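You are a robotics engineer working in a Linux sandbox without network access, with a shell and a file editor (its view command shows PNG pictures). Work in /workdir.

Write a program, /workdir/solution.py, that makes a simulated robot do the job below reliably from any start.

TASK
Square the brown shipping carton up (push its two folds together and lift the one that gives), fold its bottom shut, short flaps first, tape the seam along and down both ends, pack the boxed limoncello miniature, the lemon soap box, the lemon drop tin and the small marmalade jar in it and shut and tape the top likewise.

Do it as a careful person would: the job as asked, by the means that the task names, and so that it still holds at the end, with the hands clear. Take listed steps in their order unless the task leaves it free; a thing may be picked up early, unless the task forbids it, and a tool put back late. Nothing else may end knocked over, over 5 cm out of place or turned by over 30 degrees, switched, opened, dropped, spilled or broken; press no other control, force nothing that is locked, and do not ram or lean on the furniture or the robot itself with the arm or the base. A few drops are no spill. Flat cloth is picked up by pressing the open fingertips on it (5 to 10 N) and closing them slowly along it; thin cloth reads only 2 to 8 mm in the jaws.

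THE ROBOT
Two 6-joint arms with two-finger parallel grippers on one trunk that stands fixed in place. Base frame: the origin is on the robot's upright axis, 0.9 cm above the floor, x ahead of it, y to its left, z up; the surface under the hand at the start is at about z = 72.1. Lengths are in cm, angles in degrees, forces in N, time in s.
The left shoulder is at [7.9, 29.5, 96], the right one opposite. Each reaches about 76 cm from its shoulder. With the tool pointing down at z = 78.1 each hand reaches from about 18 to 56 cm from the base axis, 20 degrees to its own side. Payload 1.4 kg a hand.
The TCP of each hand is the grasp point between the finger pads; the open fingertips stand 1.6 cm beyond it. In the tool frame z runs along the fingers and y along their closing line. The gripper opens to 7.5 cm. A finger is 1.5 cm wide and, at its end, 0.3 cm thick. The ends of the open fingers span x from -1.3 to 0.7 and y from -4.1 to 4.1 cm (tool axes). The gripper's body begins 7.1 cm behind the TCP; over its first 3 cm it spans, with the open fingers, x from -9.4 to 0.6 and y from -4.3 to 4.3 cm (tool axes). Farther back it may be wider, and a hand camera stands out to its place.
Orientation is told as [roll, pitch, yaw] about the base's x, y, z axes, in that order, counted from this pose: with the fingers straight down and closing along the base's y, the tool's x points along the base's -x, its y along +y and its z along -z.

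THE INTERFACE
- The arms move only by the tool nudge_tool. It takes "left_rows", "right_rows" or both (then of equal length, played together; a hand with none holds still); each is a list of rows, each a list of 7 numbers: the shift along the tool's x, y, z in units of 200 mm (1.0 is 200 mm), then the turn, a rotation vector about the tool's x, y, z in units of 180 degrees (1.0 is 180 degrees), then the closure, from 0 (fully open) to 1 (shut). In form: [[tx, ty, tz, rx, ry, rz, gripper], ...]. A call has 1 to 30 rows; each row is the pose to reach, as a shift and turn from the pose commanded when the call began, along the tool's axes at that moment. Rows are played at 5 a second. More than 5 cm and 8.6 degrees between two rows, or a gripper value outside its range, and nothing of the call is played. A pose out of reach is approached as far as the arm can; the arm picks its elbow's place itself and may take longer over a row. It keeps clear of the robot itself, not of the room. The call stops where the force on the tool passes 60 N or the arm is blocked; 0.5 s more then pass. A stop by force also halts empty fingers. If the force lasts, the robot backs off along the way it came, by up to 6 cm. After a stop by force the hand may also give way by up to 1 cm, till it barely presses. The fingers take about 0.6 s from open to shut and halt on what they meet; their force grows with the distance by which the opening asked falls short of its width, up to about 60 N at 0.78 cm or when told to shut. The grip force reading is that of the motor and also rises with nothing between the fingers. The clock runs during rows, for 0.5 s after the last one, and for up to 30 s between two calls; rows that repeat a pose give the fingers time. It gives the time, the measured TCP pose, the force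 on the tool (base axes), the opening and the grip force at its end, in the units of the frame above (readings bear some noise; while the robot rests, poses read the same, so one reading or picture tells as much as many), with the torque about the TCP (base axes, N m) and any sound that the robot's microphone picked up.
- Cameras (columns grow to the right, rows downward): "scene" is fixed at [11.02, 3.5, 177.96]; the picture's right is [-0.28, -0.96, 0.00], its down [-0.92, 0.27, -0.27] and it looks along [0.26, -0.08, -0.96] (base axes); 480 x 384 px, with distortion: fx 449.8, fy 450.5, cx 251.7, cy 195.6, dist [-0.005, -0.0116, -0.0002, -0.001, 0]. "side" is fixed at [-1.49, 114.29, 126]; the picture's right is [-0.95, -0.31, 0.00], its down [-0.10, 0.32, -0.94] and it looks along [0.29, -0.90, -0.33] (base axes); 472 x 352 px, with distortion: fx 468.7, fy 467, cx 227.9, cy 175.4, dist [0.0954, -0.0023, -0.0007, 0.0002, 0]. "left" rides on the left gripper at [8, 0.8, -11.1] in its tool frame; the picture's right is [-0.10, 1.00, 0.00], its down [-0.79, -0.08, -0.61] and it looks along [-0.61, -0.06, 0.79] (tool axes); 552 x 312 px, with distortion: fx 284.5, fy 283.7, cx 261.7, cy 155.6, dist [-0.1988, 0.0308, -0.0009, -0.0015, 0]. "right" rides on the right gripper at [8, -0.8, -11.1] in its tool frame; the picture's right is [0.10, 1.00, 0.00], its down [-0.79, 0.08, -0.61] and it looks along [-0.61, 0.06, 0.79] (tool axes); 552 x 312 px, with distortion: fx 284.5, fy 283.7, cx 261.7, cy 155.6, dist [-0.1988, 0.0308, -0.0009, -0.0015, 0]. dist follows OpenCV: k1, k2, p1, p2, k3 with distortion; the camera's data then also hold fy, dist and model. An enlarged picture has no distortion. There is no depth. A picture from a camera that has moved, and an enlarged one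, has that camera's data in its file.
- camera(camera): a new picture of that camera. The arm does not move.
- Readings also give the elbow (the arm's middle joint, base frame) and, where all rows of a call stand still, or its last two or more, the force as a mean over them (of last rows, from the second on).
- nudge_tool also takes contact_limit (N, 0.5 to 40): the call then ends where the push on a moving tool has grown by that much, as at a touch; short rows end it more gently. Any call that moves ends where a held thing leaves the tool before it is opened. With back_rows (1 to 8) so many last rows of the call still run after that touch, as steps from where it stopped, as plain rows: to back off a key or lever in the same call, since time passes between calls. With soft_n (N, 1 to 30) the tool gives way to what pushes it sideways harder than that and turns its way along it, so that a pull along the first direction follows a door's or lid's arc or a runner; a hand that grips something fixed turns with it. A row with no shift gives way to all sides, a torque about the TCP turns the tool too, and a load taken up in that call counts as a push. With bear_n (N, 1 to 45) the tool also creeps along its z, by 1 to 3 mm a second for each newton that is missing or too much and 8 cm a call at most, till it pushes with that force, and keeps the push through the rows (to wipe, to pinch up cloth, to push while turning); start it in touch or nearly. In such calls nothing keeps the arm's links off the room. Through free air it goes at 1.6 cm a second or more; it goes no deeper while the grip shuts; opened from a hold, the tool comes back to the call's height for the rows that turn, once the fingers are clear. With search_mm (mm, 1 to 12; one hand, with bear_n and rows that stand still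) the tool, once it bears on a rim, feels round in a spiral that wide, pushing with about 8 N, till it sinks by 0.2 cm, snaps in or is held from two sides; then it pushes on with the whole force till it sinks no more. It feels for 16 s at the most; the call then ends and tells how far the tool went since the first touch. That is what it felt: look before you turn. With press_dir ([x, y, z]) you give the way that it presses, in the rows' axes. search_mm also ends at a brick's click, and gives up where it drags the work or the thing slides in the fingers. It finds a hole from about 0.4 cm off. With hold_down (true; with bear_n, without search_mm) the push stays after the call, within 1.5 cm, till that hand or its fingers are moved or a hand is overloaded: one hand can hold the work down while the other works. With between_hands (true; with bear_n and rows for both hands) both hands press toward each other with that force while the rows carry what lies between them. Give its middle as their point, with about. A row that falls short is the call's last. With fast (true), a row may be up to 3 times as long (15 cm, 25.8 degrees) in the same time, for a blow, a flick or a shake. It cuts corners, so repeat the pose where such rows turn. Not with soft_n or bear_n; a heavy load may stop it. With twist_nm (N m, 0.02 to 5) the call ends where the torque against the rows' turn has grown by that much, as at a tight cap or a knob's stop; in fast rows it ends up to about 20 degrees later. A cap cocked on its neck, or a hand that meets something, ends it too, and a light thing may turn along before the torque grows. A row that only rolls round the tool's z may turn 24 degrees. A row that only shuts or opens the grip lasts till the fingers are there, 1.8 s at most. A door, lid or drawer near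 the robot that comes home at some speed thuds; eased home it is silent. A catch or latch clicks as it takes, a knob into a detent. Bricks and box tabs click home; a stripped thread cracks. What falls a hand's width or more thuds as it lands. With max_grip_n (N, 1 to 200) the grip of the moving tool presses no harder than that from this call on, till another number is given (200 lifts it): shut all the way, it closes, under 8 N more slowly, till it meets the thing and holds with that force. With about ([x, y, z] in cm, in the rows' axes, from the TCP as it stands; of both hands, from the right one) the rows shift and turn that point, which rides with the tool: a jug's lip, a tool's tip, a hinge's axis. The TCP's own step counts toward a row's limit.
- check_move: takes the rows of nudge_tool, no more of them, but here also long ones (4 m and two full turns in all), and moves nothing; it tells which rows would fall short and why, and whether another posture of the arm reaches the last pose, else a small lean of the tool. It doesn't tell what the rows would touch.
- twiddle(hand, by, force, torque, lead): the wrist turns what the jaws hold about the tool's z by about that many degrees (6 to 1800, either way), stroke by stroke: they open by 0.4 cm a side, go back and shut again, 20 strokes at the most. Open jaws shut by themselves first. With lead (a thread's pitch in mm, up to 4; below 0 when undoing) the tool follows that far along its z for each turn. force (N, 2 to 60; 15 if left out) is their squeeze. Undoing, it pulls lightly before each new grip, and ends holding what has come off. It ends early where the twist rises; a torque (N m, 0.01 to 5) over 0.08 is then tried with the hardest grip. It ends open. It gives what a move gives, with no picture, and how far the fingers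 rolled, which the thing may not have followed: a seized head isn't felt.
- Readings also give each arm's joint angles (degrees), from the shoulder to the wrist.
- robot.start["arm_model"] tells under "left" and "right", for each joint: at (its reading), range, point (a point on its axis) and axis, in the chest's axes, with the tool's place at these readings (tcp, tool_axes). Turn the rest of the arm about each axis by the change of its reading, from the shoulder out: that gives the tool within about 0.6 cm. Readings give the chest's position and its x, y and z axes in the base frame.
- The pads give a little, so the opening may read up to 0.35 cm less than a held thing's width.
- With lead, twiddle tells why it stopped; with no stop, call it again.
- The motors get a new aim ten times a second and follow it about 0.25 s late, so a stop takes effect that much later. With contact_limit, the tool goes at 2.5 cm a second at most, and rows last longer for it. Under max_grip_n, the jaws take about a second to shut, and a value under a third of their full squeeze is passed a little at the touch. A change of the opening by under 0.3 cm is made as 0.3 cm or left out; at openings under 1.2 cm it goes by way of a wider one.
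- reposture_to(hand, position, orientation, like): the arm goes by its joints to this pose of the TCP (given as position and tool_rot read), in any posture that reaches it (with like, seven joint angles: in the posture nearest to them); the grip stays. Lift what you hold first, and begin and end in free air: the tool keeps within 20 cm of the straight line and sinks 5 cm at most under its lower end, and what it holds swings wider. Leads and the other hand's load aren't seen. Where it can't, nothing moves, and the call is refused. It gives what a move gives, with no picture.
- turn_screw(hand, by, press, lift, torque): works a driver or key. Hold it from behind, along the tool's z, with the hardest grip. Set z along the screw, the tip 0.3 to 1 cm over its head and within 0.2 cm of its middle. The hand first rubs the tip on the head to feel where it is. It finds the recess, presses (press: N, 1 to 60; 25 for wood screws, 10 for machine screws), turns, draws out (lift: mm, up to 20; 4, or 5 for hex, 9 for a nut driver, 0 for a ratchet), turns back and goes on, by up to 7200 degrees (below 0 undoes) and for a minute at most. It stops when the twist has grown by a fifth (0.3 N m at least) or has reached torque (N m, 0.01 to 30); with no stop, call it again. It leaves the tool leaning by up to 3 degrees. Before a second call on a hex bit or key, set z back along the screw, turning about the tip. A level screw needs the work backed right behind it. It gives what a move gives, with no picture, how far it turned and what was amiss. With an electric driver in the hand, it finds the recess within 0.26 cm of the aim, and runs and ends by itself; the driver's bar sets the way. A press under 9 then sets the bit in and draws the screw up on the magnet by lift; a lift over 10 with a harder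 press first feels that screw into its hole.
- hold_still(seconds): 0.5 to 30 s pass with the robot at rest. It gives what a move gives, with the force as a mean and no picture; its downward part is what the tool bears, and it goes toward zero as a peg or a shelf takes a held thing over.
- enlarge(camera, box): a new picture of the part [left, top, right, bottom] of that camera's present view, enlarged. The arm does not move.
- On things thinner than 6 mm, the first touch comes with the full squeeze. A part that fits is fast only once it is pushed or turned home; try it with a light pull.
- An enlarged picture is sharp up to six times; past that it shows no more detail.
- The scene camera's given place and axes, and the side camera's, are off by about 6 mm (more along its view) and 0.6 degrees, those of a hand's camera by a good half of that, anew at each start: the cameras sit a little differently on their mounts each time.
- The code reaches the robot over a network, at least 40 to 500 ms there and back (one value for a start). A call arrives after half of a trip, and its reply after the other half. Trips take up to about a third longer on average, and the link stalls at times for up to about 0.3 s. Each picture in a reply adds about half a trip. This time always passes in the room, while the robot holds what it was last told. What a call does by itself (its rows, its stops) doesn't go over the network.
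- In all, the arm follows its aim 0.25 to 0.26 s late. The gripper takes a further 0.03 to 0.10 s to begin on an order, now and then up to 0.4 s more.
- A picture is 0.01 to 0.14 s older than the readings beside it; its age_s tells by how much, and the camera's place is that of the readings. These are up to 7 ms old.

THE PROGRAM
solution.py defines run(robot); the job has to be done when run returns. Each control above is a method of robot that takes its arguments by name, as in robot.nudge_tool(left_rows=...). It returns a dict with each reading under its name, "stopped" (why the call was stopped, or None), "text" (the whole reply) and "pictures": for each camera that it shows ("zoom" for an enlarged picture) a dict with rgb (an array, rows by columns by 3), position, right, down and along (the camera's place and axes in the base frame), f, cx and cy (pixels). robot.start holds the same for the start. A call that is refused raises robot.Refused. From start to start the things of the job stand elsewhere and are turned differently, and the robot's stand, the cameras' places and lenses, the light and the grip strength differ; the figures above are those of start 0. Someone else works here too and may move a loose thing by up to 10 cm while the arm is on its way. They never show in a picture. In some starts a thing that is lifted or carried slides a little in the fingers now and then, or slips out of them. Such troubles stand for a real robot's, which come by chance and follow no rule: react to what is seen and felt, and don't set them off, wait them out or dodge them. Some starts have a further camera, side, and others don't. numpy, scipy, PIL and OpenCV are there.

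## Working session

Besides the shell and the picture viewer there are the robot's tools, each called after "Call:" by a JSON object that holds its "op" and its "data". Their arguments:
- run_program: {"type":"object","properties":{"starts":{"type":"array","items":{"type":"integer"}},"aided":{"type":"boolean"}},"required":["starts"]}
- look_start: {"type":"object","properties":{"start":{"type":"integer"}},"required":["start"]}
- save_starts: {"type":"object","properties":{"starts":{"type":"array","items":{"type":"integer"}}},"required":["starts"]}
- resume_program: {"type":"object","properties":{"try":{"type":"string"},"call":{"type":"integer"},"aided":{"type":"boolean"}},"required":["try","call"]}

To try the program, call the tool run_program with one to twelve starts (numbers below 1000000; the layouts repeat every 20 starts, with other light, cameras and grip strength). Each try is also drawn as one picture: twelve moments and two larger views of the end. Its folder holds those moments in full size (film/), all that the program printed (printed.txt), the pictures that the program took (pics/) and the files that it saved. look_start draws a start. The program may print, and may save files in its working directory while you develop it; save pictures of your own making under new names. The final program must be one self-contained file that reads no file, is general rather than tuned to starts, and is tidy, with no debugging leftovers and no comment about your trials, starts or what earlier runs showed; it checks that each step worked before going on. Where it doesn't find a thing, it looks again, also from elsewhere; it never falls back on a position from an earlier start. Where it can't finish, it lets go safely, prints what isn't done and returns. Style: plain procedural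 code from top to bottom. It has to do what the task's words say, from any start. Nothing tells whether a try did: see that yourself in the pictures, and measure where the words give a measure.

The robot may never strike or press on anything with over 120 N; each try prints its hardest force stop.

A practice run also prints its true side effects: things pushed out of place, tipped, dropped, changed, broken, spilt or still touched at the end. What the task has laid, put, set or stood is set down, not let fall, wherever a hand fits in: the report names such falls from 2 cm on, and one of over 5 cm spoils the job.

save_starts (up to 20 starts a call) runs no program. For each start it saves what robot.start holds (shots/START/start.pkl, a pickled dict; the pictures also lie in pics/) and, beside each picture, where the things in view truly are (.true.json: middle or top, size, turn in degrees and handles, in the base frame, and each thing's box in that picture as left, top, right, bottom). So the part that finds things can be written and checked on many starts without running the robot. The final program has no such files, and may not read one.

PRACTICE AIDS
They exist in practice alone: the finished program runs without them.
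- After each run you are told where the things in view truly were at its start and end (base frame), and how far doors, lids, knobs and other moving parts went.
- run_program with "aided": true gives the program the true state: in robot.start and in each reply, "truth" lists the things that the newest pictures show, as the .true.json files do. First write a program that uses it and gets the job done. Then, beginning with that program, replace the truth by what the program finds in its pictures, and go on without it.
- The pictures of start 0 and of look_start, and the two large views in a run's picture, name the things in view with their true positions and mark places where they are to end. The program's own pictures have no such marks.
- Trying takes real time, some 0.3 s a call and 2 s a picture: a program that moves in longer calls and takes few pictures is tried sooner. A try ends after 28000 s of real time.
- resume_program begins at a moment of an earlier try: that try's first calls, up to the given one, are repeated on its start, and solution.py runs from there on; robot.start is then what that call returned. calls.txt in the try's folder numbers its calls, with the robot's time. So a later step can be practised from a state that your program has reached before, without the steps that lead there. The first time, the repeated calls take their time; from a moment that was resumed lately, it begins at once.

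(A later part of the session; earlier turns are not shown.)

```bash
cd /workdir; cat src/find.py src/square.py exp/e10.py
```

```text
# ---------------------------------------------------------------- finding the flat carton, and calibration on it

FLAT_ANGLE = 2.0


def lying(x, y, yaw, angle, table):
    """The pose of the carton as it lies on its front wall."""
    return pose((x, y, table + BOARD + WIDTH / 2 * math.sin(math.radians(angle))), rot(UP, yaw))


def bench_colour(view):
    """Warmth of the bare bench top in this view."""
    near = (np.abs(MAP[..., :2] - (52, -15)) < (20, 35)).all(-1) & (from_above(view, view['hidden'], S['table'], 1) == 0)
    counts, steps = np.histogram(from_above(view, view['warmth'], S['table'])[near], 40, (-0.4, 0.4))
    return steps[np.argmax(ndimage.gaussian_filter1d(counts * 1.0, 1.5))] + 0.01


def find_flat_carton(view):
    """Pose of the flat carton, the bench height by its size, and how well it fits."""
    z = S['table'] + 1
    seen = from_above(view, view['hidden'], z, 1) == 0
    warmth = from_above(view, view['warmth'], z) - bench_colour(view)
    light = from_above(view, view['light'], z) - np.percentile(view['light'], 75)
    card = np.where((warmth > 0.3) & (warmth < 1.1) & (light > -0.6), 1.0, -1.0) * seen
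    tries = []
    for yaw in range(0, 180, 4):
        inner, outer = stamp(yaw, (-18.5, -12.5), (18.5, 12.5)), stamp(yaw, (-22.5, -16.5), (22.5, 16.5))
        merit = mean_over(card, 2.0 * (inner > 0) - (outer > 0))
        tries.append((merit.max(), yaw, *MAP[np.unravel_index(merit.argmax(), merit.shape)][:2]))
    _, yaw, x, y = max(tries)
    print_of = [np.std(warmth[seen & (np.linalg.norm(MAP - vec(x, y, 0) - s * 7 * toward(yaw), axis=-1) < 6)]) for s in (1, -1)]
    yaw = wrap(yaw + 180 * (print_of[1] > print_of[0]))
    found, share, _ = fit_edges(lambda v: (list(panels(lying(*v[:3], FLAT_ANGLE, v[3]), FLAT_ANGLE).values()), [view['pose']]),
                                (x, y, yaw, S['table']), (1, 1, 3, 1), [view], (10, 3, 2))
    return lying(*found[:3], FLAT_ANGLE, found[3]), found[3], share


def fingertip_pixels(views):
    """Where the tips of the open fingers show in the views of one hand: (point of the tool, pixel) pairs."""
    light, pairs = np.median([v['light'] for v in views], 0), []
    for side in (1, -1):
        tip = vec(0.7, 3.87 * side, 1.6)
        corner = project(views[0], tip, views[0]['given'])[0].astype(int) - 32
        patch = light[corner[1]:corner[1] + 75, corner[0]:corner[0] + 64]
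        dark, bright = np.percentile(patch[50:], 10), np.median(patch[:25])
        labels, count = ndimage.label(patch < (dark + bright) / 2)
        rows, columns = np.nonzero(labels == 1 + np.argmax(np.bincount(labels[-1], minlength=2)[1:]))
        if bright - dark > 0.3 and len(rows) and rows.min() > 1:
            pairs.append((tip, corner + vec(columns[rows <= rows.min() + 1].mean(), rows.min() - 0.5)))
    return pairs


def viewpoints(hand, target, count):
    """Clear hand poses, as unlike each other as may be, from which the hand's camera sees a point."""
    q = np.random.default_rng(0).uniform((-40, -30, 35, -75, 30, -105), (85, 80, 150, 78, 150, 105), (250000, 6))
    T = tool_pose(hand, q)
    sight = target - T[:, :3, 3] - T[:, :3, :3] @ vec(8, 0, -11.1)
    far = np.linalg.norm(sight, axis=1)
    good = ((T[:, :3, :3] @ unit((-0.5, 0, 0.87)) * sight).sum(1) > 0.99 * far) & (far > 25) & (far < 36) & (-sight[:, 2] > 0.6 * far)
    q, T = q[good], T[good]
    q = q[(clearance(hand, T, FULL_GAP)[1] > 5) & (np.abs(solve_arm(hand, T)[0] - q).max(1) < 1)]
    if len(q) < count:
        raise Failed('the %s hand gets no view of the carton' % hand)
    picks = [np.argmin(q[:, 5])]
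    while len(picks) < count:
        picks.append(np.argmax(np.linalg.norm((q[:, None] - q[picks]) / q.std(0), axis=2).min(1)))
    return tool_pose(hand, q[sorted(picks, key=lambda i: q[i, 5])])


def small_move(v):
    return pose(v[:3], from_rotvec(v[3:6]))


def adjust(K, views, reaches):
    """Finds joint offsets, camera mounts and bench height from views of the flat carton; gives the carton's pose."""
    boxes, fixes = list(panels(K, FLAT_ANGLE).values()), []
    for view in views:
        view['pose'] = camera_pose(view)
        x, share, information = fit_edges(lambda v: (boxes, [view['pose'] @ small_move(v)]), np.zeros(6), (1.5, 1.5, 1.5, 4, 4, 4),
                                          [view], reaches)
        if share > 0.5:
            fixes.append((view, inv(view['pose'] @ small_move(x)) @ K, np.linalg.cholesky(information).T))
    if any(sum(view['owner'] == hand for view, _, _ in fixes) < 3 for hand in HANDS):
        raise Failed('the hand cameras do not show the carton well')
    own = {hand: [view for view in views if view['owner'] == hand] for hand in HANDS}
    tips = [(own[hand][0], *pair) for hand in HANDS for pair in fingertip_pixels(own[hand])]
    guess = np.r_[K[:2, 3], heading(K[:3, 0]), S['table'], np.zeros(30)]
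    spread = np.r_[2, 2, 3, 2, np.tile((0.7, 0.8, 0.9, 2.5, 2.5, 2.5), 2), np.tile((0.3, 0.3, 0.45, 0.35, 0.35, 0.35), 3) * np.repeat((1, 1, 1.6), 6)]

    def take(x):
        S['offsets'] = {'left': x[4:10], 'right': x[10:16]}
        S['mounts'] = {'left': small_move(x[16:]), 'right': small_move(x[22:]), 'scene': small_move(x[28:])}
        S['table'] = x[3]
        return lying(*x[:3], FLAT_ANGLE, x[3])

    def misfit(x):
        back, parts = inv(take(x)), [(x - guess) / spread]
        for view, carton_seen, weight in fixes:
            miss = carton_seen @ back @ camera_pose(view)
            parts.append(weight @ np.r_[miss[:3, 3], rotvec(miss[:3, :3])])
        for view, tip, pixel in tips:
            parts.append(project(view, tip, view['given'] @ S['mounts'][view['owner']])[0] - pixel)
        return np.concatenate(parts)

    found = optimize.least_squares(misfit, guess, loss='soft_l1', f_scale=2, x_scale=spread, max_nfev=15)
    if S.get('verbose'):
        print('   calibrated on', len(fixes), 'of', len(views), 'tips', len(tips), 'cost %.0f' % found.cost, 'table %.2f' % found.x[3], np.round(found.x[4:16], 1))
    return take(found.x)


def park(*hands):
    for hand in hands:
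        T = tool_pose(hand, vec(-25, -25, 85, 70, 90, 0))
        if apart(T, S['aim'][hand])[0] > 3:
            travel(hand, T)


def calibrate(K):
    """Looks at the flat carton from many postures, to learn where the hands and cameras truly are."""
    views = []
    for hand in HANDS:
        for T in viewpoints(hand, K[:3, 3], 9):
            travel(hand, T, FULL_GAP)
            note(S['robot'].hold_still(seconds=0.5))
            views.append(look(hand))
        park(hand)
    views.append(look('scene', K[:3, 3]))
    for reaches in ((45, 20, 8, 3, 2), (6, 3, 2, 2)):
        K = adjust(K, views, reaches)
    S['aim'] = {hand: corrected(hand, S['sent'][hand]) for hand in HANDS}
    return K, views
# ---------------------------------------------------------------- squaring the carton

def note_carton(K, angle, folds=None):
    S['carton'], S['angle'] = K, angle
    S['folds'] = S.get('folds', {}) if folds is None else folds
    S['things']['carton'] = list(panels(K, angle, S['folds']).values())


def see_lying(angle, angle_spread, spread=1.5):
    """Finds the carton again as it lies on its front wall; gives the frame of that wall's middle on the bench."""
    wall = bench_frame()
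    view = look('scene', S['carton'][:3, 3], 30)

    def carton(v):
        return lying(*(vec(*v[:2], 0) + WIDTH / 2 * math.cos(math.radians(v[3])) * toward(v[2]))[:2], v[2], v[3], S['table'])

    found, share, _ = fit_edges(lambda v: (list(panels(carton(v), v[3]).values()), [view['pose']]),
                                (*wall[:2, 3], heading(wall[:3, 0]), angle), (spread, spread, 4 * spread, angle_spread), [view], (45, 20, 8, 3, 2))
    if S.get('verbose'):
        print('   lying', np.round(carton(found)[:3, 3], 1), np.round(found[2:], 1), 'share %.2f' % share)
    note_carton(carton(found), found[3])
    return bench_frame()


def bench_frame():
    C = S['carton'] @ pose((-WIDTH / 2 * math.cos(math.radians(S['angle'])), 0, 0))
    C[2, 3] = S['table']
    return C


def feel_bench(hand, T, spot):
    """Lowers a fingertip from just above the bench on to it; how much higher than thought it stands there."""
    move(speed=6, **{hand: shifted(T, 0.8 * UP)})
    move(speed=2, wait=2, **{hand: pressing(hand, shifted(T, -0.2 * UP), (-2 * UP, spot))})
    return at(measured(hand), spot)[2] - S['table']


def pin_lower_flap():
    """Slips a fingertip of the left hand between the two layers and presses the lower flap on the bench."""
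    C, spot = bench_frame(), TIP + (0, -4, 0)
    edge = -HEIGHT / 2 - FLAP
    turns = slanted(heading(C[:3, 1]) - np.arange(0, 51, 10), (44, 48, 52, 56), [-90])
    R = turns[choose('left', placed(at(C, [(2, edge - 1.5, 0), (2, edge + 2, 0.4)]), turns, spot), enough=1.5, opening=FULL_GAP,
                     touching=True, bonus=2 * turns[:, :, 2] @ C[:3, 1])[0]]

    def tip_at(y, z):
        return placed(at(C, (2, edge + y, z)), R, spot)

    travel('left', tip_at(-1.5, 4), FULL_GAP)
    rise = feel_bench('left', tip_at(-1.5, 0), spot)
    dbg('table', 'left', spot, C)
    move(left=[tip_at(-1.5, rise + 1), tip_at(-0.6, rise + 0.8)], speed=2, wait=1)
    dbg('up', 'left', spot, C)
    rise -= at(measured('left'), spot)[2] - S['table'] - rise - 0.8
    move(left=[tip_at(0.6, rise + 0.75)], speed=1.5)
    dbg('in', 'left', spot, C); look('left')
    move(left=[tip_at(2.6, rise + 0.15)], speed=1.5)
    dbg('in', 'left', spot, C); look('left')
    move(left=pressing('left', measured('left'), (-6 * UP, spot)), speed=3, wait=1)
    dbg('press', 'left', spot, C); look('left')


def fold_lifter(C, points):
    """The turn of the right hand with which its lower finger goes under the raised fold, and that finger's tip."""
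    spot = TIP + (0, -3.9, 0)
    turns = slanted(heading(-C[:3, 0]) + np.arange(-30, 11, 10), (34, 40, 46), (-105, -90, -75, -60))
    face = turns[:, :, 1] @ C[:3, :3]
    return turns[choose('right', placed(at(C, points), turns, spot), enough=1.5, opening=FULL_GAP, touching=True,
                        bonus=face[:, 2] - 3 * np.abs(face[:, 1]))[0]], spot


def fold_place(angle, reach=WIDTH):
    return vec(LENGTH / 2 + reach * math.cos(math.radians(angle)), 0, reach * math.sin(math.radians(angle)))


def lift_fold():
    """With the lower flap pinned, lifts the raised fold so that the creases start to give."""
    C = see_lying(FLAT_ANGLE, 0.1)
    R, spot = fold_lifter(C, [(27.5, -3, 0), (23, -3, 7)])

    def tip_at(x, z):
        return placed(at(C, (x, -3, z)), R, spot)

    travel('right', tip_at(27.5, 4), FULL_GAP)
    rise = feel_bench('right', tip_at(27.5, 0), spot)
    move(right=[tip_at(27.3, rise), tip_at(25, rise)], speed=2)
    dbg('under', 'right', spot, C)
    move(right=[tip_at(24.7, rise + 2), tip_at(24, rise + 5)], speed=3, wait=1)
    dbg('lifted', 'right', spot, C); shot(); true_carton('lifted')
    move(right=[tip_at(25.5, rise + 1), tip_at(28, rise + 1)], speed=4)
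    there = measured('left')
    move(left=[there, shifted(there, -2.5 * C[:3, 1] + 0.5 * UP), shifted(there, -4 * C[:3, 1] + 5 * UP)], speed=5)


def push_folds(goal=85):
    """The left hand stands against the left fold while the right one pushes the other fold toward it and up."""
    C = bench_frame()
    turns = slanted(heading(C[:3, 0]) + np.arange(0, 61, 10), (20, 25, 30, 35, 40), range(30, 106, 15))
    face = turns[:, :, 1] @ C[:3, :3]
    face *= np.sign(face[:, :1])
    P = placed(at(C, [(-12.3, 0, 5), (-12.3, 0, 0)]), turns)
    stop = P[choose('left', P, enough=1.5, opening=0.1, touching=True, bonus=-3 * np.abs(face[:, 2] - 0.3) - 2 * np.abs(face[:, 1]))[0]]
    travel('left', stop[0], 0.1)
    move(left=[stop[1], pressing('left', stop[1], (-5 * UP, TIP))], speed=5)
    R, spot = fold_lifter(C, [(27.5, 0, 1), fold_place(goal, 13.5)])
    move(right=[placed(at(C, p), R, spot) for p in ((28, 0, 0.6), (23, 0, 0.6))], speed=4)
    for p in [(21.5, 0, 0.8), (20, 0, 1.5), (18.5, 0, 3), (17.5, 0, 6), (16.5, 0, 9), fold_place(70, 13) - (2, 0, 0), fold_place(goal, 13) - (2, 0, 0)]:
        move(right=placed(at(C, p), R, spot), speed=3)
        dbg('', 'left', TIP, C, end=' '); dbg('', 'right', spot, C, end=' '); true_carton('')
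    shot()
    move(right=[placed(at(C, p), R, spot) for p in (fold_place(60, 13), fold_place(30, 14), (27, 0, 4))], speed=6)
    move(left=[stop[1], shifted(stop[0], -2 * C[:3, 0])])
#use base plan see find square dev
def run(robot):
    robot=dev_begin(robot,STATE); S['whole']=look(); note_carton(S['carton'],2); C=see_lying(2,0.1)
    e=C[:3,0]
    turns = slanted(heading(C[:3, 0]) + np.arange(0, 31, 10), (30,35), range(-30, 31, 15))
    face = turns[:, :, 1] @ C[:3, :3]
    P = placed(at(C, [(-11.8, -1, 5), (-11.8, -1, 0)]), turns)
    stop = P[choose('left', P, enough=1, opening=6, touching=True, bonus=-10 * np.abs(face[:, 2]) - 5 * np.abs(face[:, 0]))[0]]
    travel('left', stop[0], 6)
    move(left=[stop[1], pressing('left', stop[1], (-5 * UP, TIP))], speed=5)
    turns = slanted(heading(-C[:3, 0]) + np.arange(-30, 1, 10), (35, 40,45,50,55,60), range(-30, 31, 15))
    face = turns[:, :, 1] @ C[:3, :3]
    P = placed(at(C, [(27.5, 0, 5), (27.5, 0, 0),fold_place(90)]), turns)
    R = turns[choose('right', P, enough=1, opening=6, touching=True, bonus=-10 * np.abs(face[:, 2]) - 5 * np.abs(face[:, 0])+turns[:,2,2])[0]]
    travel('right',placed(at(C,(27.5,-1,3)),R),6)
    move(right=[placed(at(C,p),R) for p in ((27.5,-1,0.1),(24,-1,0.1))],speed=3)
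    for a,F in ((2,23),(12,23),(22,20),(35,15),(50,11),(65,9),(80,7)):
        move(left=pressing('left',stop[1],(-10*UP+0.9*F*e,TIP)),right=pressing('right',placed(at(C,fold_place(a)-(1,1,0.5)),R),(-F*e,TIP)),speed=4,wait=2)
    shot()
    move(right=[placed(at(C,p),R) for p in (fold_place(45,16),fold_place(20,17))],speed=6); true_carton('free')
    move(left=[stop[1],shifted(stop[0],-2*e+5*UP)])
    C=see_lying(28,10)
    S['R']=R; checkpoint('open')
    turns=slanted(heading(C[:3,1])-np.arange(0,51,10),(40,45,50,55,60),range(-90,91,15))
    RL=turns[choose('left',placed(at(C,[(2,-15,3),(2,-11.3,0.4)]),turns),enough=1.5,opening=0.1,touching=True)[0]]
    travel('left',placed(at(C,(2,-15,3)),RL),0.1)
    move(left=[placed(at(C,p),RL) for p in ((2,-14,1.5),(2,-11.3,1.5))],speed=4)
    move(left=pressing('left',placed(at(C,(2,-11.3,0.3)),RL),(-12*UP,TIP)),speed=4); true_carton('pinned')
    move(right=[placed(at(C,p),R) for p in ((28,-2,1),(24,-2,1))],speed=6); shot()
    def to(*angles,r=13):
        move(right=[placed(at(C,fold_place(a,r)-(0,2,0)),R) for a in angles],speed=8,wait=2)
    to(20,40,60,80,95); dbg('', 'right', TIP, C, end=' '); true_carton('95'); to(70,50,30); true_carton('free')
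    to(50,70,95); note(robot.hold_still(seconds=20)); true_carton('95 held'); to(70,50,30); true_carton('free'); note(robot.hold_still(seconds=20)); true_carton('later')
    checkpoint('pinned'); to(50,70,95)
    for a in (120,140,150):
        to(*range(a-45,a+1,15)); dbg('', 'right', TIP, C, end=' '); true_carton(str(a)); shot(); to(*range(a-15,a-76,-15)); true_carton('free')
    checkpoint('over')
```

```bash
cd /workdir; cat src/handle.py src/close.py
```

```text
# ---------------------------------------------------------------- turning the carton and folding its flaps

SHORT, LONG = ('left', 'right'), ('front', 'back')
HOLD, FLAP_GAP = 28, 3.5


def resting(K, angle=90.0, folds=None):
    """The pose, raised or lowered till the carton stands on the bench."""
    lowest = min(at(T, CUBE * half)[:, 2].min() for T, half in panels(K, angle, S['folds'] if folds is None else folds).values())
    return shifted(K, (S['table'] - lowest) * UP)


def fit_carton(K, views, spread, angle_spread, flaps, flap_spread):
    """How well the carton fits the views when it stands near this pose, and its state (pose, angle, folds) then."""
    def state(v):
        folds = {**S['folds'], **dict(zip(flaps, v[4:]))}
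        return resting(shifted(turned(K, K[:3, 3], UP, v[2]), (*v[:2], 0)), v[3], folds), v[3], folds

    found, share, _ = fit_edges(lambda v: (list(panels(*state(v)).values()), [view['pose'] for view in views]),
                                [0, 0, 0, S['angle']] + [S['folds'].get(flap, 0) for flap in flaps],
                                [spread, spread, 4 * spread, angle_spread] + [flap_spread] * len(flaps), views, (45, 20, 8, 3, 2))
    return share, state(found)


def see_carton(poses=None, spread=1.5, angle_spread=2.0, flaps=(), flap_spread=15.0):
    """Finds the carton again, first where it should be and then farther off, with its squareness and these flaps' angles."""
    poses, dice, best = poses or [S['carton']], np.random.default_rng(0), (0, None)
    views = [look('scene', poses[0][:3, 3], 26)]
    for wide in np.linspace(0, 1, 25) ** 0.5:
        for K in poses:
            K = shifted(turned(K, K[:3, 3], UP, 35 * wide * dice.normal()), 7 * wide * dice.normal(size=3))
            best = max(best, fit_carton(K, views, spread + 2 * wide, angle_spread + 8 * wide, flaps, flap_spread), key=lambda fit: fit[0])
        if best[0] > 0.6:
            break
    if best[0] < 0.4:
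        raise Failed('the carton is not to be seen')
    note_carton(*best[1])
    if S.get('verbose'):
        print('   seen', fm(S['carton'][:3, 3]), 'az %.0f' % heading(S['carton'][:3, 0]), fm([S['angle']] + [S['folds'][f] for f in flaps]), 'share %.2f wide %.1f' % (best[0], wide))
    return S['carton']


def surroundings(states, handled=()):
    """Settings for the clearance of a path along which the carton goes through these states (pose, angle, folds)."""
    shapes = [panels(*state) for state in states]
    moving = {name: (np.array([shape[name][0] for shape in shapes]), half) for name, (_, half) in shapes[0].items()}
    still = [box for name, thing in S['things'].items() if name != 'carton' for box in thing]
    return {'boxes': still + [box for name, box in moving.items() if name not in handled], 'handled': [moving[name] for name in handled]}


def flap_grips(flap):
    """Tool poses, in the carton's frame, that take a flap by its faces, and the way out from it."""
    F, half = panels(np.eye(4), S['angle'], S['folds'])[flap]
    out = vec(0, ENDS[flap[1]], 0)
    return [(F @ placed(out * (FLAP / 2 - 2.8) + (along * (half[0] - 2.5), 0, 0), rot(UP, slant) @ axes(-out, (side, 0, 0))), F[:3, :3] @ out,
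             -abs(along) - abs(slant) / 60) for along in np.linspace(-1, 1, 7) for slant in range(-60, 61, 10) for side in (1, -1)]


def plan_carry(K, goal, grips, opening):
    """The best way to take the carton from one pose to another: merit, hand, its path, and the first and last step with shut jaws."""
    tipping = K[2, :3] @ goal[2, :3] < 0.9
    way = [shifted(resting(between(K, goal, k / 9), S['angle']), tipping * (3 < k < 9) * UP) for k in range(10)]
    scene = surroundings([(T, S['angle'], S['folds']) for T in [K] + way + [goal]])
    way, (G, out, liking) = np.array(way), (np.array(part) for part in zip(*grips))
    loose = [(a, b) for a in range(4 if abs(K[2, 1]) < 0.5 else 1) for b in (8, 9)] if tipping else [(0, 9)]
    paths = []
    for first, last in loose:
        exact = way @ G[:, None]
        R = exact[:, np.clip(np.arange(10), first, last), :3, :3]
        held = pose(exact[..., :3, 3] - exact[..., :3, 2] + R[..., 2], R)[:, [0, *range(10), 9]]
        held[:, 0, :3, 3] += 5 * out @ K[:3, :3].T
        held[:, -1, :3, 3] += 4.5 * out @ goal[:3, :3].T
        paths.append(held)
    paths, bonus = np.concatenate(paths), np.concatenate([liking - 0.2 * first - 0.4 * (9 - last) for first, last in loose])
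    picks = {hand: choose(hand, paths, bonus, 2, opening=opening, partner=False, **scene) for hand in HANDS}
    hand = max(HANDS, key=lambda h: picks[h][1])
    k, merit = picks[hand]
    return merit, hand, list(paths[k]), *loose[k // len(G)]


def carry_carton(goals, flaps):
    """A hand takes the carton by one of these flaps and sets it down in one of these poses; tells whether it stands so."""
    K, opening = S['carton'], 6.5
    grips = [g for flap in flaps for g in flap_grips(flap)]
    plans = [(*plan_carry(K, resting(goal, S['angle']), grips, opening), resting(goal, S['angle'])) for goal in goals]
    merit, hand, path, first, last, goal = max(plans, key=lambda plan: plan[0])
    print('   carry', hand, '%.1f' % merit, first, last)  #dev
    park(other(hand))
    travel(hand, path[0], opening)
    move(speed=6, **{hand: path[1:first + 2]})
    grip(wait=5, **{hand: 0})
    for T in path[first + 2:last + 2]:
        move(speed=10, turn_speed=25, **{hand: T})
    grip(**{hand: opening})
    move(speed=8, **{hand: path[-2:]})
    note_carton(goal, S['angle'])
    park(hand)
    see_carton(poses=[goal, resting(pose(goal[:3, 3], K[:3, :3]))], angle_spread=4)
    return S['carton'][2, :3] @ goal[2, :3] > 0.9


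def gripping(turns, push):
    """Those of the hand rotations in which the pads, and not the smooth edge of the fingers, meet what is pushed this way."""
    return turns[np.abs(turns[:, :, 0] @ push + 0.17) < 0.25]


def lay_carton(goal):
    """Fingertips clasp the end walls off their middle and lift; the carton swings with the left hand and is lowered on to its side."""
    K, goal = S['carton'], resting(goal)
    upper, axis = np.sign(goal[2, 2]), K[:3, 0]
    edge, grasp = vec(0, HEIGHT / 2 + FLAP, -upper * WIDTH / 2), vec(0, -1, upper * 4.8)
    stages = np.array([(0, 0, 0, 3), (0, 0, 0, 0), (0.2, 0.2, 0.8, 0), (0.5, 0.8, 1.5, 0), (0.7, 1, 2, 0), (0.85, 1, 1, 0), (1, 1, -0.3, 0), (1, 1, 0, 3)])
    way = [placed((1 - slide) * at(K, edge) + slide * at(goal, edge) + rise * UP, between(K, goal, turn)[:3, :3], edge) for turn, slide, rise, _ in stages]
    turns = slanted(range(0, 360, 10), range(20, 90, 7), range(0, 360, 12))
    rolls = np.array([rot(UP, np.sign(rotvec(goal[:3, :3] @ K[:3, :3].T) @ axis) * 110 * turn) for turn in stages[:, 0]])
    turns = {'left': turns[turns[:, :, 2] @ axis > 0.91][:, None] @ rolls, 'right': gripping(turns, -axis)[:, None]}
    points = {hand: np.array([at(T, grasp - (SIDE[hand] * (LENGTH / 2 + off), 0, 0)) for T, off in zip(way, stages[:, 3])]) for hand in HANDS}
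    paths = choose_pair({hand: pose(points[hand] - turns[hand] @ TIP, turns[hand]) for hand in HANDS},
                        {hand: 4 * SIDE[hand] * turns[hand][:, 0, :, 2] @ axis for hand in HANDS},
                        opening=0.1, touching=True, **surroundings([(T, S['angle'], S['folds']) for T in way]))
    for hand in HANDS:
        travel(hand, paths[hand][0], 0.1)
    clasp = {hand: [pressing(hand, T, (7 * SIDE[hand] * axis, TIP)) for T in paths[hand]] for hand in HANDS}
    move(speed=4, wait=2, **{hand: [paths[hand][1], clasp[hand][1]] for hand in HANDS})
    for k in range(2, 7):
        move(speed=5, turn_speed=20, **{hand: clasp[hand][k] for hand in HANDS})
    move(speed=5, **{hand: list(paths[hand][-2:]) for hand in HANDS})
    note_carton(goal, S['angle'])
    park(*HANDS)
    see_carton(poses=[goal, resting(pose(goal[:3, 3], K[:3, :3]))])
    return S['carton'][2, :3] @ goal[2, :3] > 0.9


def flap_point(flap, angle, along, radius, side=1.0):
    """A point just off the outer face (with side -1, the inner one) of a flap that stands at this angle."""
    return at(panels(S['carton'], S['angle'], {flap: angle})[flap][0], (along, ENDS[flap[1]] * (radius - FLAP / 2), -0.48 * side))


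def best_hand(paths, bonus=0.0, enough=2.0, hands=HANDS, **settings):
    """The hand that can best follow one of these paths, and that path's number; the other hand is parked."""
    picks = {hand: choose(hand, np.array(paths), bonus, enough, partner=False, **settings) for hand in hands}
    hand = max(hands, key=lambda h: picks[h][1])
    park(other(hand))
    return hand, picks[hand][0]


def with_flap(flap, angle):
    return S['carton'], S['angle'], {**S['folds'], flap: angle}


def bend_paths(flap, angle):
    """The ways for a hand to take a flap and bend it, how they are liked, and the carton's states along them."""
    now, rest = S['folds'].get(flap, 0.0), resting_angle(angle)
    states = [with_flap(flap, a) for a in (now, *np.linspace(now, angle, 5), rest, rest)]
    turns = [panels(*state)[flap][0] @ inv(panels(*states[0])[flap][0]) @ S['carton'] for state in states]
    grips = flap_grips(flap)
    paths = [[T @ shifted(G, 4.5 * out * (k in (0, 7))) for k, T in enumerate(turns)] for G, out, _ in grips]
    return np.array(paths), np.array([liking / 3 for _, _, liking in grips]), states


def bend_along(hand, path):
    travel(hand, path[0], FLAP_GAP)
    move(speed=6, **{hand: path[1]})
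    grip(wait=5, **{hand: 0})
    move(speed=6, turn_speed=25, wait=2, **{hand: list(path[2:6])})
    shot(None, 16); true_carton('bent')  #dev
    move(speed=6, turn_speed=25, **{hand: path[6]})
    grip(**{hand: FLAP_GAP})
    move(speed=8, **{hand: path[7]})


def bend(flap, angle):
    """A hand takes a flap by its faces and turns it about its crease."""
    paths, bonus, states = bend_paths(flap, angle)
    hand, k = best_hand(paths, bonus, opening=FLAP_GAP, **surroundings(states))
    bend_along(hand, paths[k])
    note_carton(*states[-1])
    park(hand)


def bend_over(flap, angle, short):
    """The left hand pushes a short flap level and holds it there, while the right hand bends a long flap over it."""
    now, places = S['folds'][short], (-2, 0, 2)
    note_carton(*with_flap(short, 95))
    paths, bonus, states = bend_paths(flap, angle)
    turns = slanted(range(0, 360, 15), (16, 24, 32, 40, 48), range(0, 360, 20))
    pins = np.concatenate([placed([flap_point(short, 95, along, 4.8)] * len(states), turns) for along in places])
    pair = choose_pair({'left': pins, 'right': paths}, {'left': -2 * pins[:, 0, 2, 2], 'right': bonus}, opening=FLAP_GAP, touching=True,
                       **surroundings(states, [short]))
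    along = at(inv(panels(S['carton'], S['angle'])[short][0]) @ pair['left'][0], TIP)[0]
    way = placed([flap_point(short, a, along, 4.8) for a in np.linspace(now - 20, 100, 8)], pair['left'][0, :3, :3])
    note_carton(*with_flap(short, now))
    travel('left', way[0], 0.1)
    follow(left=way[1:])
    note_carton(*states[0])
    bend_along('right', pair['right'])
    note_carton(*states[-1])
    park('right')
    move(speed=5, left=[way[-3], way[-3] @ pose((0, 0, -8))])
    note_carton(*with_flap(short, 84))
    park('left')


def resting_angle(angle):
    """How far a flap stays bent after it has been bent so far."""
    return 0.6 * angle - 5 * np.sign(angle)


def fold_pair(walls, end, angle):
    """The closed fingers of both hands push two opposite flaps in or out together, so that the carton stays where it is."""
    order = sorted(walls, key=lambda wall: -panels(S['carton'])[wall][0][1, 3])
    flaps, sense = {hand: (wall, end) for hand, wall in zip(HANDS, order)}, np.sign(angle)
    now = {flap: S['folds'].get(flap, 0.0) for flap in flaps.values()}

    def points(hand, first, last, count):
        return [flap_point(flaps[hand], a, 0, np.interp(a, (-10, 10, 60, 95), (4.8, 5.8, 5.8, 4.8)), sense) for a in np.linspace(first, last, count)]

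    states = [(S['carton'], S['angle'], {**S['folds'], **{flap: a + t * (angle - a) for flap, a in now.items()}}) for t in (0, *np.linspace(0, 1, 6))]
    turns = slanted(range(0, 360, 15), (8, 16, 24, 32, 40, 48, 56, 64), range(0, 360, 20))
    paths = {hand: placed(points(hand, now[flap] - 22 * sense, 0, 1) + points(hand, now[flap], angle, 6), turns) for hand, flap in flaps.items()}
    paths = choose_pair(paths, dict.fromkeys(HANDS, -2 * turns[:, 2, 2]), opening=0.1, touching=True, **surroundings(states, now))
    for hand in HANDS:
        travel(hand, paths[hand][0], 0.1)
    count = 5 + int(max(abs(angle - a) for a in now.values()) / 9)
    follow(**{hand: placed(points(hand, now[flap] - 10 * sense, angle, count), paths[hand][0, :3, :3]) for hand, flap in flaps.items()})
    shot(seam_point(end, 0, 3), 16); true_carton('folded')  #dev
    move(speed=8, **{hand: list(placed(points(hand, angle, resting_angle(angle) - 20 * sense, 8), paths[hand][0, :3, :3])) for hand in HANDS})
    note_carton(S['carton'], S['angle'], {**S['folds'], **dict.fromkeys(now, resting_angle(angle))})
    park(*HANDS)


def crease(flap, angle):
    """The open jaws go down over a bent flap and its wall and press the two together."""
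    now, radius = S['folds'][flap], 4.6
    angles = [now - 25, now, 100, 125]
    inward = panels(S['carton'], S['angle'])[flap[0]][0][:3, 2]
    paths, spots, bonus = [], [], []
    for side in (1, -1):
        for along in (-4.5, -3, -1.5, 0, 1.5, 3, 4.5):
            for tilt in range(-30, 31, 5):
                for lean in (-8, 0, 8):
                    R = axes(-UP, np.cross(UP, side * inward)) @ rot((1, 0, 0), lean) @ rot((0, 1, 0), tilt)
                    spots.append((side, along))
                    paths.append(placed([flap_point(flap, a, along, radius) for a in angles], R, TIP + (0, side * 3.9, 0)))
                    bonus.append(-abs(tilt) / 30 - abs(lean) / 10)
    hand, k = best_hand(paths, np.array(bonus), opening=FULL_GAP, touching=True, **surroundings([with_flap(flap, max(a, now)) for a in angles], [flap]))
    path, (side, along) = list(paths[k]), spots[k]
    travel(hand, path[0], FULL_GAP)
    move(speed=4, **{hand: [pressing(hand, T, (-5 * (a > now) * UP, TIP)) for T, a in zip(path[1:], angles[1:])]})
    opening = radius * math.sin(math.radians(angle)) + BOARD
    T = placed(flap_point(flap, angle, along, radius, 0.4), path[0][:3, :3], TIP + (0, side * opening / 2, 0))
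    move(speed=3, gaps={hand: opening}, wait=4, **{hand: pressing(hand, T, (-4 * UP, TIP))})
    print('   pinched %.2f of %.2f' % (gap(hand), opening), fl(), end='; ')  #dev
    move(speed=3, gaps={hand: FULL_GAP}, **{hand: path[-1]})
    move(speed=8, **{hand: shifted(path[-1], 10 * UP)})
    print('free', fl())  #dev
    note_carton(*with_flap(flap, resting_angle(angle)))


def seam_point(end, along, rise=0.0):
    return at(S['carton'], (along, ENDS[end] * (HEIGHT / 2 + BOARD / 2 + rise), 0))


def hold_shut(end, along):
    """The open fingers of the left hand, one on either side of the seam, press both long flaps down."""
    K, flaps = S['carton'], [(wall, end) for wall in LONG]
    turns = np.array([rot(K[:3, 2], lean) @ axes(-UP, side * K[:3, 0]) for side in (1, -1) for lean in range(-50, 51, 5)])
    paths = placed([seam_point(end, along, 9), seam_point(end, along)], turns)
    shut = (K, S['angle'], {**S['folds'], **{flap: 90 for flap in flaps}})
    above, T = paths[choose('left', paths, bonus=3 * turns[:, 2, 2], opening=FULL_GAP, touching=True, **surroundings([(K, S['angle'], S['folds']), shut], flaps))[0]]
    travel('left', above, FULL_GAP)
    move(speed=4, wait=2, left=[shifted(T, 5 * UP), pressing('left', shifted(T, 2 * UP), (-7 * UP, TIP)), pressing('left', T, (-HOLD * UP, TIP))])
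    note_carton(*shut)
    return T
# ---------------------------------------------------------------- shutting an end

def standing(end, place, yaw):
    """The carton's pose with this end up."""
    return pose((*place[:2], 0), rot(UP, yaw) @ rot((1, 0, 0), 90 * ENDS[end]))


def close_end(end):
    short, long = [(wall, end) for wall in SHORT], [(wall, end) for wall in LONG]
    for flap in short:
        bend(flap, 60)
    park(*HANDS)
    see_carton(flaps=short)
    fold_pair(SHORT, end, 118)
    see_carton(flaps=short)
    for flap in short:
        crease(flap, 155)
    park(*HANDS)
    see_carton(flaps=short)
    checkpoint('short')  #dev
    for flap in long:
        bend(flap, 48)
    park(*HANDS)
    see_carton(flaps=long)
    fold_pair(LONG, end, 88)
    see_carton(flaps=long)
```

```bash
cd /workdir; cat src/tape.py src/pack.py exp/p1.py exp/p2.py exp/p3.py exp/f1.py exp/s1.py
```

```text
# ---------------------------------------------------------------- the tape gun

ROLLER, ROLLER_RADIUS, GUN_WEIGHT, GUN_MIDDLE = vec(10.6, -6.15, 2.9), 1.2, 4.7, vec(-1, -0.5, 2.5)
GUN_BALLS = np.array([(*(2.8 * toward(a))[:2], 2.9, 3.1) for a in range(0, 360, 45)] + [(x, -2.75, 2.9, 1.8) for x in (-11, -14, -17.3)]
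                     + [(6.5, -3.5, 2.9, 2.2)])
GUN_GRIP = placed((-7.2, -2.75, 0.9), rot((0, 1, 0), -20) @ down(180))


def gun_at(point, way, pitch):
    """The gun's pose with its roller at a point, heading this way, its handle tilted forward from upright."""
    R = axes(np.cross(UP, way), -UP * math.cos(math.radians(pitch)) - way * math.sin(math.radians(pitch)))
    return placed(point, R, ROLLER)


def note_gun(G):
    S['gun'] = G
    S['things']['gun'] = [(G @ pose(p), vec(*half)) for p, half in (
        ((0, 0, 2.9), (5, 5, 2.9)), ((8, -4.5, 2.9), (3.8, 2.8, 2.9)), ((-12.3, -2.75, 2.9), (6.5, 1.4, 1.8)))]


def swing_gun(goal):
    """Turns the gun about its roll as it lies on the bench."""
    G = S['gun']
    grips = [placed((x, -2.75, 1.2), rot((0, 1, 0), -lean) @ down()) for x in (-9, -12) for lean in range(0, 51, 10)]
    way = [between(G, goal, t) for t in np.linspace(0, 1, 5)]
    paths = np.array([[T @ H for T in [shifted(G, 7 * UP)] + way + [shifted(goal, 7 * UP)]] for H in grips])
    del S['things']['gun']
    path = list(paths[choose('right', paths, opening=6, touching=True)[0]])
    note_gun(G)
    travel('right', path[0], 6)
    move(right=path[1], speed=6, wait=1)
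    grip(right=0, wait=5)
    move(right=[pressing('right', T, (3 * UP, TIP)) for T in path[1:-1]] + [path[-2]], speed=8, turn_speed=25, wait=2)
    grip(right=6)
    move(right=path[-1], speed=8)
    note_gun(goal)


def bearing(G, push=(0, 0, 0)):
    """The right hand's aim that holds the gun in this pose and pushes so with its roller."""
    return pressing('right', G @ GUN_GRIP, (GUN_WEIGHT * UP, at(inv(GUN_GRIP), GUN_MIDDLE)), (push, at(inv(GUN_GRIP), ROLLER)))


def take_gun():
    """Turns the gun till the right hand can take its handle with the camera to the front, and lifts it."""
    moves = sorted(((back, left, turn) for back in range(0, 21, 2) for left in range(0, 13, 2) for turn in range(-30, 81, 10)),
                   key=lambda m: np.linalg.norm(vec(1, 1.3, 0.05) * m))
    for back, left, turn in moves:
        G = S['gun'] @ pose((-back, left, 0), rot(UP, turn))
        if solve_arm('right', np.array([shifted(G, z * UP) @ GUN_GRIP for z in (0, 8)]))[1].min() > 12:
            break
    print('gun move', back, left, turn)
    if back or left or turn:
        swing_gun(G)
    travel('right', shifted(G, 7 * UP) @ GUN_GRIP, 7)
    look('right'); print('gun err', fm((inv(G) @ gun0())[:3, 3]), '%.1f' % heading((inv(G) @ gun0())[:3, 0]))
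    move(right=G @ GUN_GRIP, speed=6, wait=2)
    grip(right=0, wait=5)
    del S['things']['gun']
    S['held']['right'] = np.column_stack([at(inv(GUN_GRIP), GUN_BALLS[:, :3]), GUN_BALLS[:, 3]])
    move(right=[bearing(shifted(G, z * UP)) for z in (1, 7)], speed=8, wait=2)


def lay_gun():
    """Lays the gun back where it was taken."""
    G = S['gun']
    travel('right', bearing(shifted(G, 7 * UP)))
    move(right=[bearing(shifted(G, 0.5 * UP)), G @ GUN_GRIP], speed=3, wait=2)
    grip(right=7)
    move(right=shifted(G, 7 * UP) @ GUN_GRIP, speed=8)
    S['held']['right'] = None
    note_gun(G)


def gun_over(end, ahead, rise):
    """The gun's pose with its roller so far along the seam from the middle, and so far above it."""
    return gun_at(seam_point(end, -ahead, rise), -S['carton'][:3, 0], np.interp(ahead, (-12, -7, 10.5, 12), (13, 18, 44, 54)))


def roll(end, first, last, normal):
    """Presses the roller on a face of the carton and rolls it from one place to another; gives how often the tape was heard."""
    S['heard'], miss = '', np.zeros(3)
    move(right=bearing(gun_over(end, *first)), speed=4)
    for place in np.linspace(first, last, 2 + int(math.dist(first, last) / 1.6)):
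        G = gun_over(end, *place)
        move(right=bearing(shifted(G, miss), -8 * normal), speed=4, wait=1)
        short = at(G, ROLLER) - at(measured('right') @ inv(GUN_GRIP), ROLLER)
        miss = np.clip(miss + 0.6 * (short - normal * (short @ normal)), -2.5, 2.5)
        print(fm(at(inv(S['carton']) @ measured('right') @ inv(GUN_GRIP), ROLLER)) + '*' * str(S['reading'].get('heard')).count('rip'), end='')  #dev
    move(right=bearing(shifted(G, 0.3 * normal)), speed=6)
    print(S['heard'].count('rip'))  #dev
    return S['heard'].count('rip')


def hold_aside(end):
    """The closed fingers of the left hand press the carton down beside the way of the gun."""
    mates = np.array([gun_over(end, *place) @ GUN_GRIP for place in ((-7, 1.2), (-3, 1.2), (2, 1.2), (7, 1.2), (12, 1.2), (12.5, -5))])
    turns = slanted(range(0, 360, 15), (20, 30, 40, 50, 60), range(0, 360, 20))
    paths = np.concatenate([placed([seam_point(end, along) + 6 * np.cross(UP, S['carton'][:3, 0])] * len(mates), turns) for along in (-3, 0, 3)])
    T = paths[choose('left', paths, bonus=-2 * paths[:, 0, 2, 2], opening=0.1, touching=True, partner=mates)[0]][0]
    travel('left', shifted(T, 3 * UP), 0.1)
    move(left=[T] + [pressing('left', T, (-push * UP, TIP)) for push in (8, HOLD)], speed=5, wait=2)
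    return T


def tape_seam(end):
    """Runs the gun up one end wall, along the seam and down the other wall, and cuts the tape; tells whether all of it took."""
    hold = hold_shut(end, -3)
    way, wall, top = -S['carton'][:3, 0], (LENGTH + BOARD) / 2 + ROLLER_RADIUS, ROLLER_RADIUS
    travel('right', bearing(gun_over(end, -wall - 3, -4)))
    rips = [roll(end, (-wall, -5.8), (-wall, -0.8), -way)]
    move(right=[bearing(gun_over(end, *place)) for place in ((-wall, top), (1 - wall, top + 0.5))], speed=4)
    rips.append(roll(end, (-10.4, top), (-7, top), UP))
    move(left=[hold, shifted(hold, 4 * way + 6 * UP)], speed=8)
    hold = hold_aside(end)
    rips[-1] += roll(end, (-7, top), (10.4, top), UP)
    move(right=[bearing(gun_over(end, *place)) for place in ((wall, top), (wall + 0.7, 0), (wall + 0.7, -1.2))], speed=4)
    rips.append(roll(end, (wall, -1.2), (wall, -5.8), way))
    G = gun_over(end, wall, -5.8)
    cut = turned(G, at(G, ROLLER), np.cross(way, UP), 26)
    move(right=[bearing(T, -4 * way) for T in (G, cut)], speed=4, turn_speed=15, wait=2)
    move(right=[bearing(cut), bearing(shifted(cut, 4 * way))], speed=4)
    move(left=[hold, shifted(hold, 5 * UP)], speed=8)
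    print('   tape', rips, S['heard'])  #dev
    return min(rips) >= 2 and 'snap' in S['heard']
# ---------------------------------------------------------------- packing

GOODS = {'limoncello': vec(11.7, 3.8, 3.8), 'soap box': vec(8.1, 5.1, 3.0), 'jar': vec(5.2, 5.2, 4.1), 'tin': vec(5.6, 5.6, 2.9)}
BERTHS = {'limoncello': (-2.6, -4.0, 0), 'soap box': (-5.5, 1.3, 0), 'jar': (1.9, 1.3, 0), 'tin': (-5.0, 1.0, 3.0)}
PITCHES, TILTS = np.arange(-54, 37, 6), np.arange(-20, 21, 5)
GOODS_GRIP = 12


def note_good(name, G):
    """G is the middle of the thing's underside, x along it."""
    S['goods'][name] = G
    S['things'][name] = [(shifted(G, GOODS[name][2] / 2 * UP), GOODS[name] / 2)]


def berth(name):
    """Where in the carton a thing is to lie; the end under the right flap stays free, so that this flap can be creased."""
    along, across, level = BERTHS[name]
    K = S['carton']
    return pose(at(K, (along, BOARD + level - HEIGHT / 2, across)), rot(UP, heading(K[:3, 0])))


def raised(hand, T, rises):
    """Tool poses so far straight above each of these."""
    above = pose(T[..., None, :3, 3] + np.outer(rises, UP), T[..., None, :3, :3])
    return np.where((np.array(rises) > 1)[:, None, None], eased(hand, above), above)


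def holds(hand, name, places, pitches, tilts, rises, opening):
    """For each of these poses of a thing and each pitch of the fingers: the merit of the best hold on it, and its tool pose."""
    length, width, height = GOODS[name]
    grid = np.stack(np.meshgrid(pitches, tilts, range(0, 360, 15 if length == width else 180), indexing='ij'), -1).reshape(-1, 3)
    R = FINGERS_DOWN @ Rotation.from_euler('yxz', grid, degrees=True).as_matrix()
    tip = max(0.6, height - 2.8) + np.abs(R[:, 2, 1]) * opening / 2
    T = np.array(places)[:, None] @ pose(np.outer(tip, UP) - R @ TIP + (R @ vec(0.5, 0, 1.1)) * vec(1, 1, 0), R)
    boxes = [box for key, thing in S['things'].items() if key != name for box in thing]
    merit = merits(hand, raised(hand, T.reshape(-1, 4, 4), rises), enough=1.5, opening=opening, boxes=boxes, touching=True, partner=False)
    merit = (merit.reshape(T.shape[:2]) - np.abs(grid[:, 1]) / 20 - np.abs(grid[:, 0] - 15) / 200).reshape(len(places), len(pitches), -1)
    return merit.max(2), np.take_along_axis(T.reshape(*merit.shape, 4, 4), merit.argmax(2)[..., None, None, None], 2)[:, :, 0]


def best_transfer(hand, name, places, bonus=0.0):
    """The best way for a hand to take a thing to one of these places: merit, the place, and the tool poses at both ends."""
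    takes, starts = holds(hand, name, [S['goods'][name]], PITCHES, TILTS, (0, 3, 7), FULL_GAP)
    many = len(places) > 1
    able = np.argsort(-takes[0])[:4 if many else None]
    puts, ends = holds(hand, name, places, PITCHES[able], (-10, 0, 10) if many else TILTS, (0, 5, 10), GOODS[name][1] + 1)
    merit = np.minimum(takes[:, able], puts) + 0.2 * (takes[:, able] + puts) + np.reshape(bonus, (-1, 1))
    i, k = np.unravel_index(merit.argmax(), merit.shape)
    print('   take %.1f put %.1f pitch %d' % (takes[0, able[k]], puts[i, k], PITCHES[able[k]]))  #dev
    return merit[i, k], places[i], starts[0, able[k]], ends[i, k]


def staging_places(name):
    """Free places on the bench for a thing, and how well the right hand could pack it from each."""
    spots = MAP[::8, ::8].reshape(-1, 3) + S['table'] * UP
    spots = spots[np.abs(np.linalg.norm(spots[:, :2] - (6, -30), axis=1) - 39) < 14]
    spots = spots[np.linalg.norm(spots[:, :2] - (6, 30), axis=1) < 64]
    length, width, _ = GOODS[name]
    places = np.array([pose(spot, rot(UP, yaw)) for spot in spots for yaw in range(0, 1 if length == width else 180, 20)])
    corners = places[:, None, :3, 3] + (CUBE[::2] * (length / 2, width / 2, 0)) @ np.swapaxes(places[:, :3, :3], 1, 2)
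    free = bench_margin(corners) - 1.5
    for box in (box for key, thing in S['things'].items() if key != name for box in thing):
        free = np.minimum(free, box_distance(corners, box))
    places, free = places[free.min(1) > 1], free.min(1)[free.min(1) > 1]
    pitches = PITCHES[np.argsort(-holds('right', name, [berth(name)], PITCHES, TILTS, (0, 5, 10), width + 1)[0][0])[:3]]
    return places, holds('right', name, places, pitches, [0], (0, 7), FULL_GAP)[0].max(1) + 0.1 * np.minimum(free, 4)


def transfer(hand, name, place, start, end):
    """Takes a thing up and sets it down elsewhere; tells whether it was in the fingers all the way."""
    width = GOODS[name][1]
    follow(**{hand: raised(hand, start, (6, 3.5, 0, 0))})
    grip(wait=7, options={'max_grip_n': GOODS_GRIP}, **{hand: 0})
    print('   grip %.2f' % gap(hand), S['reading'][hand + '_finger_force'], end=' '); dbg('at', hand, TIP, S['goods'][name])  #dev
    G = S['goods'][name]
    del S['things'][name]
    reach = (GOODS[name][0] - width) / 2
    S['held'][hand] = np.array([(*at(inv(start) @ G, (x, 0, GOODS[name][2] / 2)), 0.6 * width) for x in (-reach, 0, reach)])
    move(speed=8, **{hand: list(raised(hand, start, (3, 7)))})
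    inside = box_distance(place[:3, 3], (S['carton'], vec(LENGTH, HEIGHT, WIDTH) / 2)) < 1
    way = list(raised(hand, end, (19, 14, 10, 7, 4.5, 2, 0.6, -0.1) if inside else (6, 2, 0.6, -0.1)))
    travel(hand, way[0])
    follow(**{hand: way})
    print('   gap %.2f' % gap(hand), end=' '); dbg('at', hand, TIP, place)  #dev
    grip(options={'max_grip_n': 200}, **{hand: min(gap(hand) + 1.2, FULL_GAP)})
    S['held'][hand] = None
    move(speed=8, **{hand: way[-3::-1]})
    note_good(name, place)
#use base plan see find square handle tape close pack dev
def bench_margin(p): return p[...,0]-33-0.1*p[...,1]
def run(robot):
    robot=dev_begin(robot,STATE); S['whole']=look(); S['goods']={}
    S['bias']=S['carton'][:3,3]-true_carton('now')[0][:3,3]; S['bias'][2]=S['table']-TRUTH['order board']['foot_top_z'][0]; S['bias'][1]=0.2
    for n in GOODS: del S['things'][TRUE_NAME[n]]; note_good(n,true_good(n))
    t=TRUTH['order board']; S['things']['board']=[(pose(t['centre']+S['bias'],rot(UP,t['yaw'])),vec(*t['size'])/2)]
    note_carton(S['carton'],90,{(w,'bottom'):90 for w in WALLS})
    for ws in (SHORT,LONG): fold_pair(ws,'top',-42); see_carton(flaps=[(w,'top') for w in ws])
    carry_carton([standing('top',(44,-28),-80)],[(w,'top') for w in WALLS]); true_carton('moved'); checkpoint('opened')
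    for n in BERTHS:
      for k in range(5):
        look(); note_good(n,true_good(n))
        hand='right'; m,place,a,b=best_transfer('right',n,[berth(n)])
        if m<0:
            places,ease=staging_places(n); keep=np.argsort(-ease)[:150]; hand='left'
            m,place,a,b=best_transfer('left',n,places[keep],2*np.minimum(ease[keep],1.6))
        travel(hand,eased(hand,shifted(a,4*UP)@pose((0,0,-4))),FULL_GAP); look(hand)
        try: transfer(hand,n,place,a,b)
        except Slipped:
            S['held'][hand]=None; park(hand); continue
        if hand=='right': del S['things'][n]; look('right'); park('right'); see_carton(); true_good(n,True); break
        park(hand)
    checkpoint('packed')
#use base plan see find square handle tape close pack dev
def run(robot):
    robot=dev_begin(robot,STATE); S['whole']=look()
    F=[(w,'top') for w in WALLS]
    for f in F[1::2]: bend(f,60); see_carton(flaps=F[1::2])
    fold_pair(SHORT,'top',108); see_carton(flaps=F[1::2])
    crease(('right','top'),155); park(*HANDS); see_carton(flaps=F[1::2]); checkpoint('creased'); S['verbose']=2
    bend_over(('front','top'),52,('left','top')); S['verbose']=1; see_carton(flaps=F); true_carton('one')
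    carry_carton([standing('top',(45,-14),-47)],F[::2]); checkpoint('turned')
    bend(('back','top'),48); see_carton(flaps=F)
    fold_pair(LONG,'top',88); see_carton(flaps=F); true_carton('long'); checkpoint('closed')
#use base plan see find square handle tape close pack dev
def run(robot):
    robot=dev_begin(robot,STATE); S['whole']=look()
    look('scene',S['gun'][:3,3],20)
    take_gun(); tape_seam('top'); lay_gun(); swing_gun(S['G0']); park(*HANDS); look(); see_carton(); shot(); true_carton('end')
#use base plan see find square handle tape close dev
def run(robot):
    robot=dev_begin(robot,STATE); S['whole']=look()
    K=S['carton']
    L=resting(turned(K,K[:3,3],K[:3,0],-90)); L=shifted(L,-2*L[:3,1])
    ok=lay_carton(L); true_carton('laid'); checkpoint('laid')
    if ok:
        print(carry_carton([standing('top',(46,-14),-46)],[('back' if L[2,2]>0 else 'front','top')])); true_carton('flipped'); shot(); checkpoint('flipped')
#use base plan see find square dev
def run(robot):
    robot=dev_begin(robot); S['table']=72.7
    park(*HANDS); V={}
    V['whole']=S['whole']=look()
    for h in HANDS: V[h]=look(h)
    K,z,share=find_flat_carton(V['whole']); print(fm(K[:3,3]),'%.0f %.1f %.2f'%(heading(K[:3,0]),z,share))
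    V['carton']=look('scene',K[:3,3],26)
    V['goods']=look('scene',np.mean([TRUTH[n]['centre'] for n in TRUE_NAME.values() if n in TRUTH],0),20)
    V['gun']=look('scene',vec(*TRUTH['blue tape gun']['centre']) if 'blue tape gun' in TRUTH else at(K,(35,8,0)),20)
    for v in V.values(): v['rgb']=v['rgb'].astype(np.uint8); del v['warmth'],v['light']
    pickle.dump((V,TRUTH,K,z),open('survey.pkl','wb'))
```

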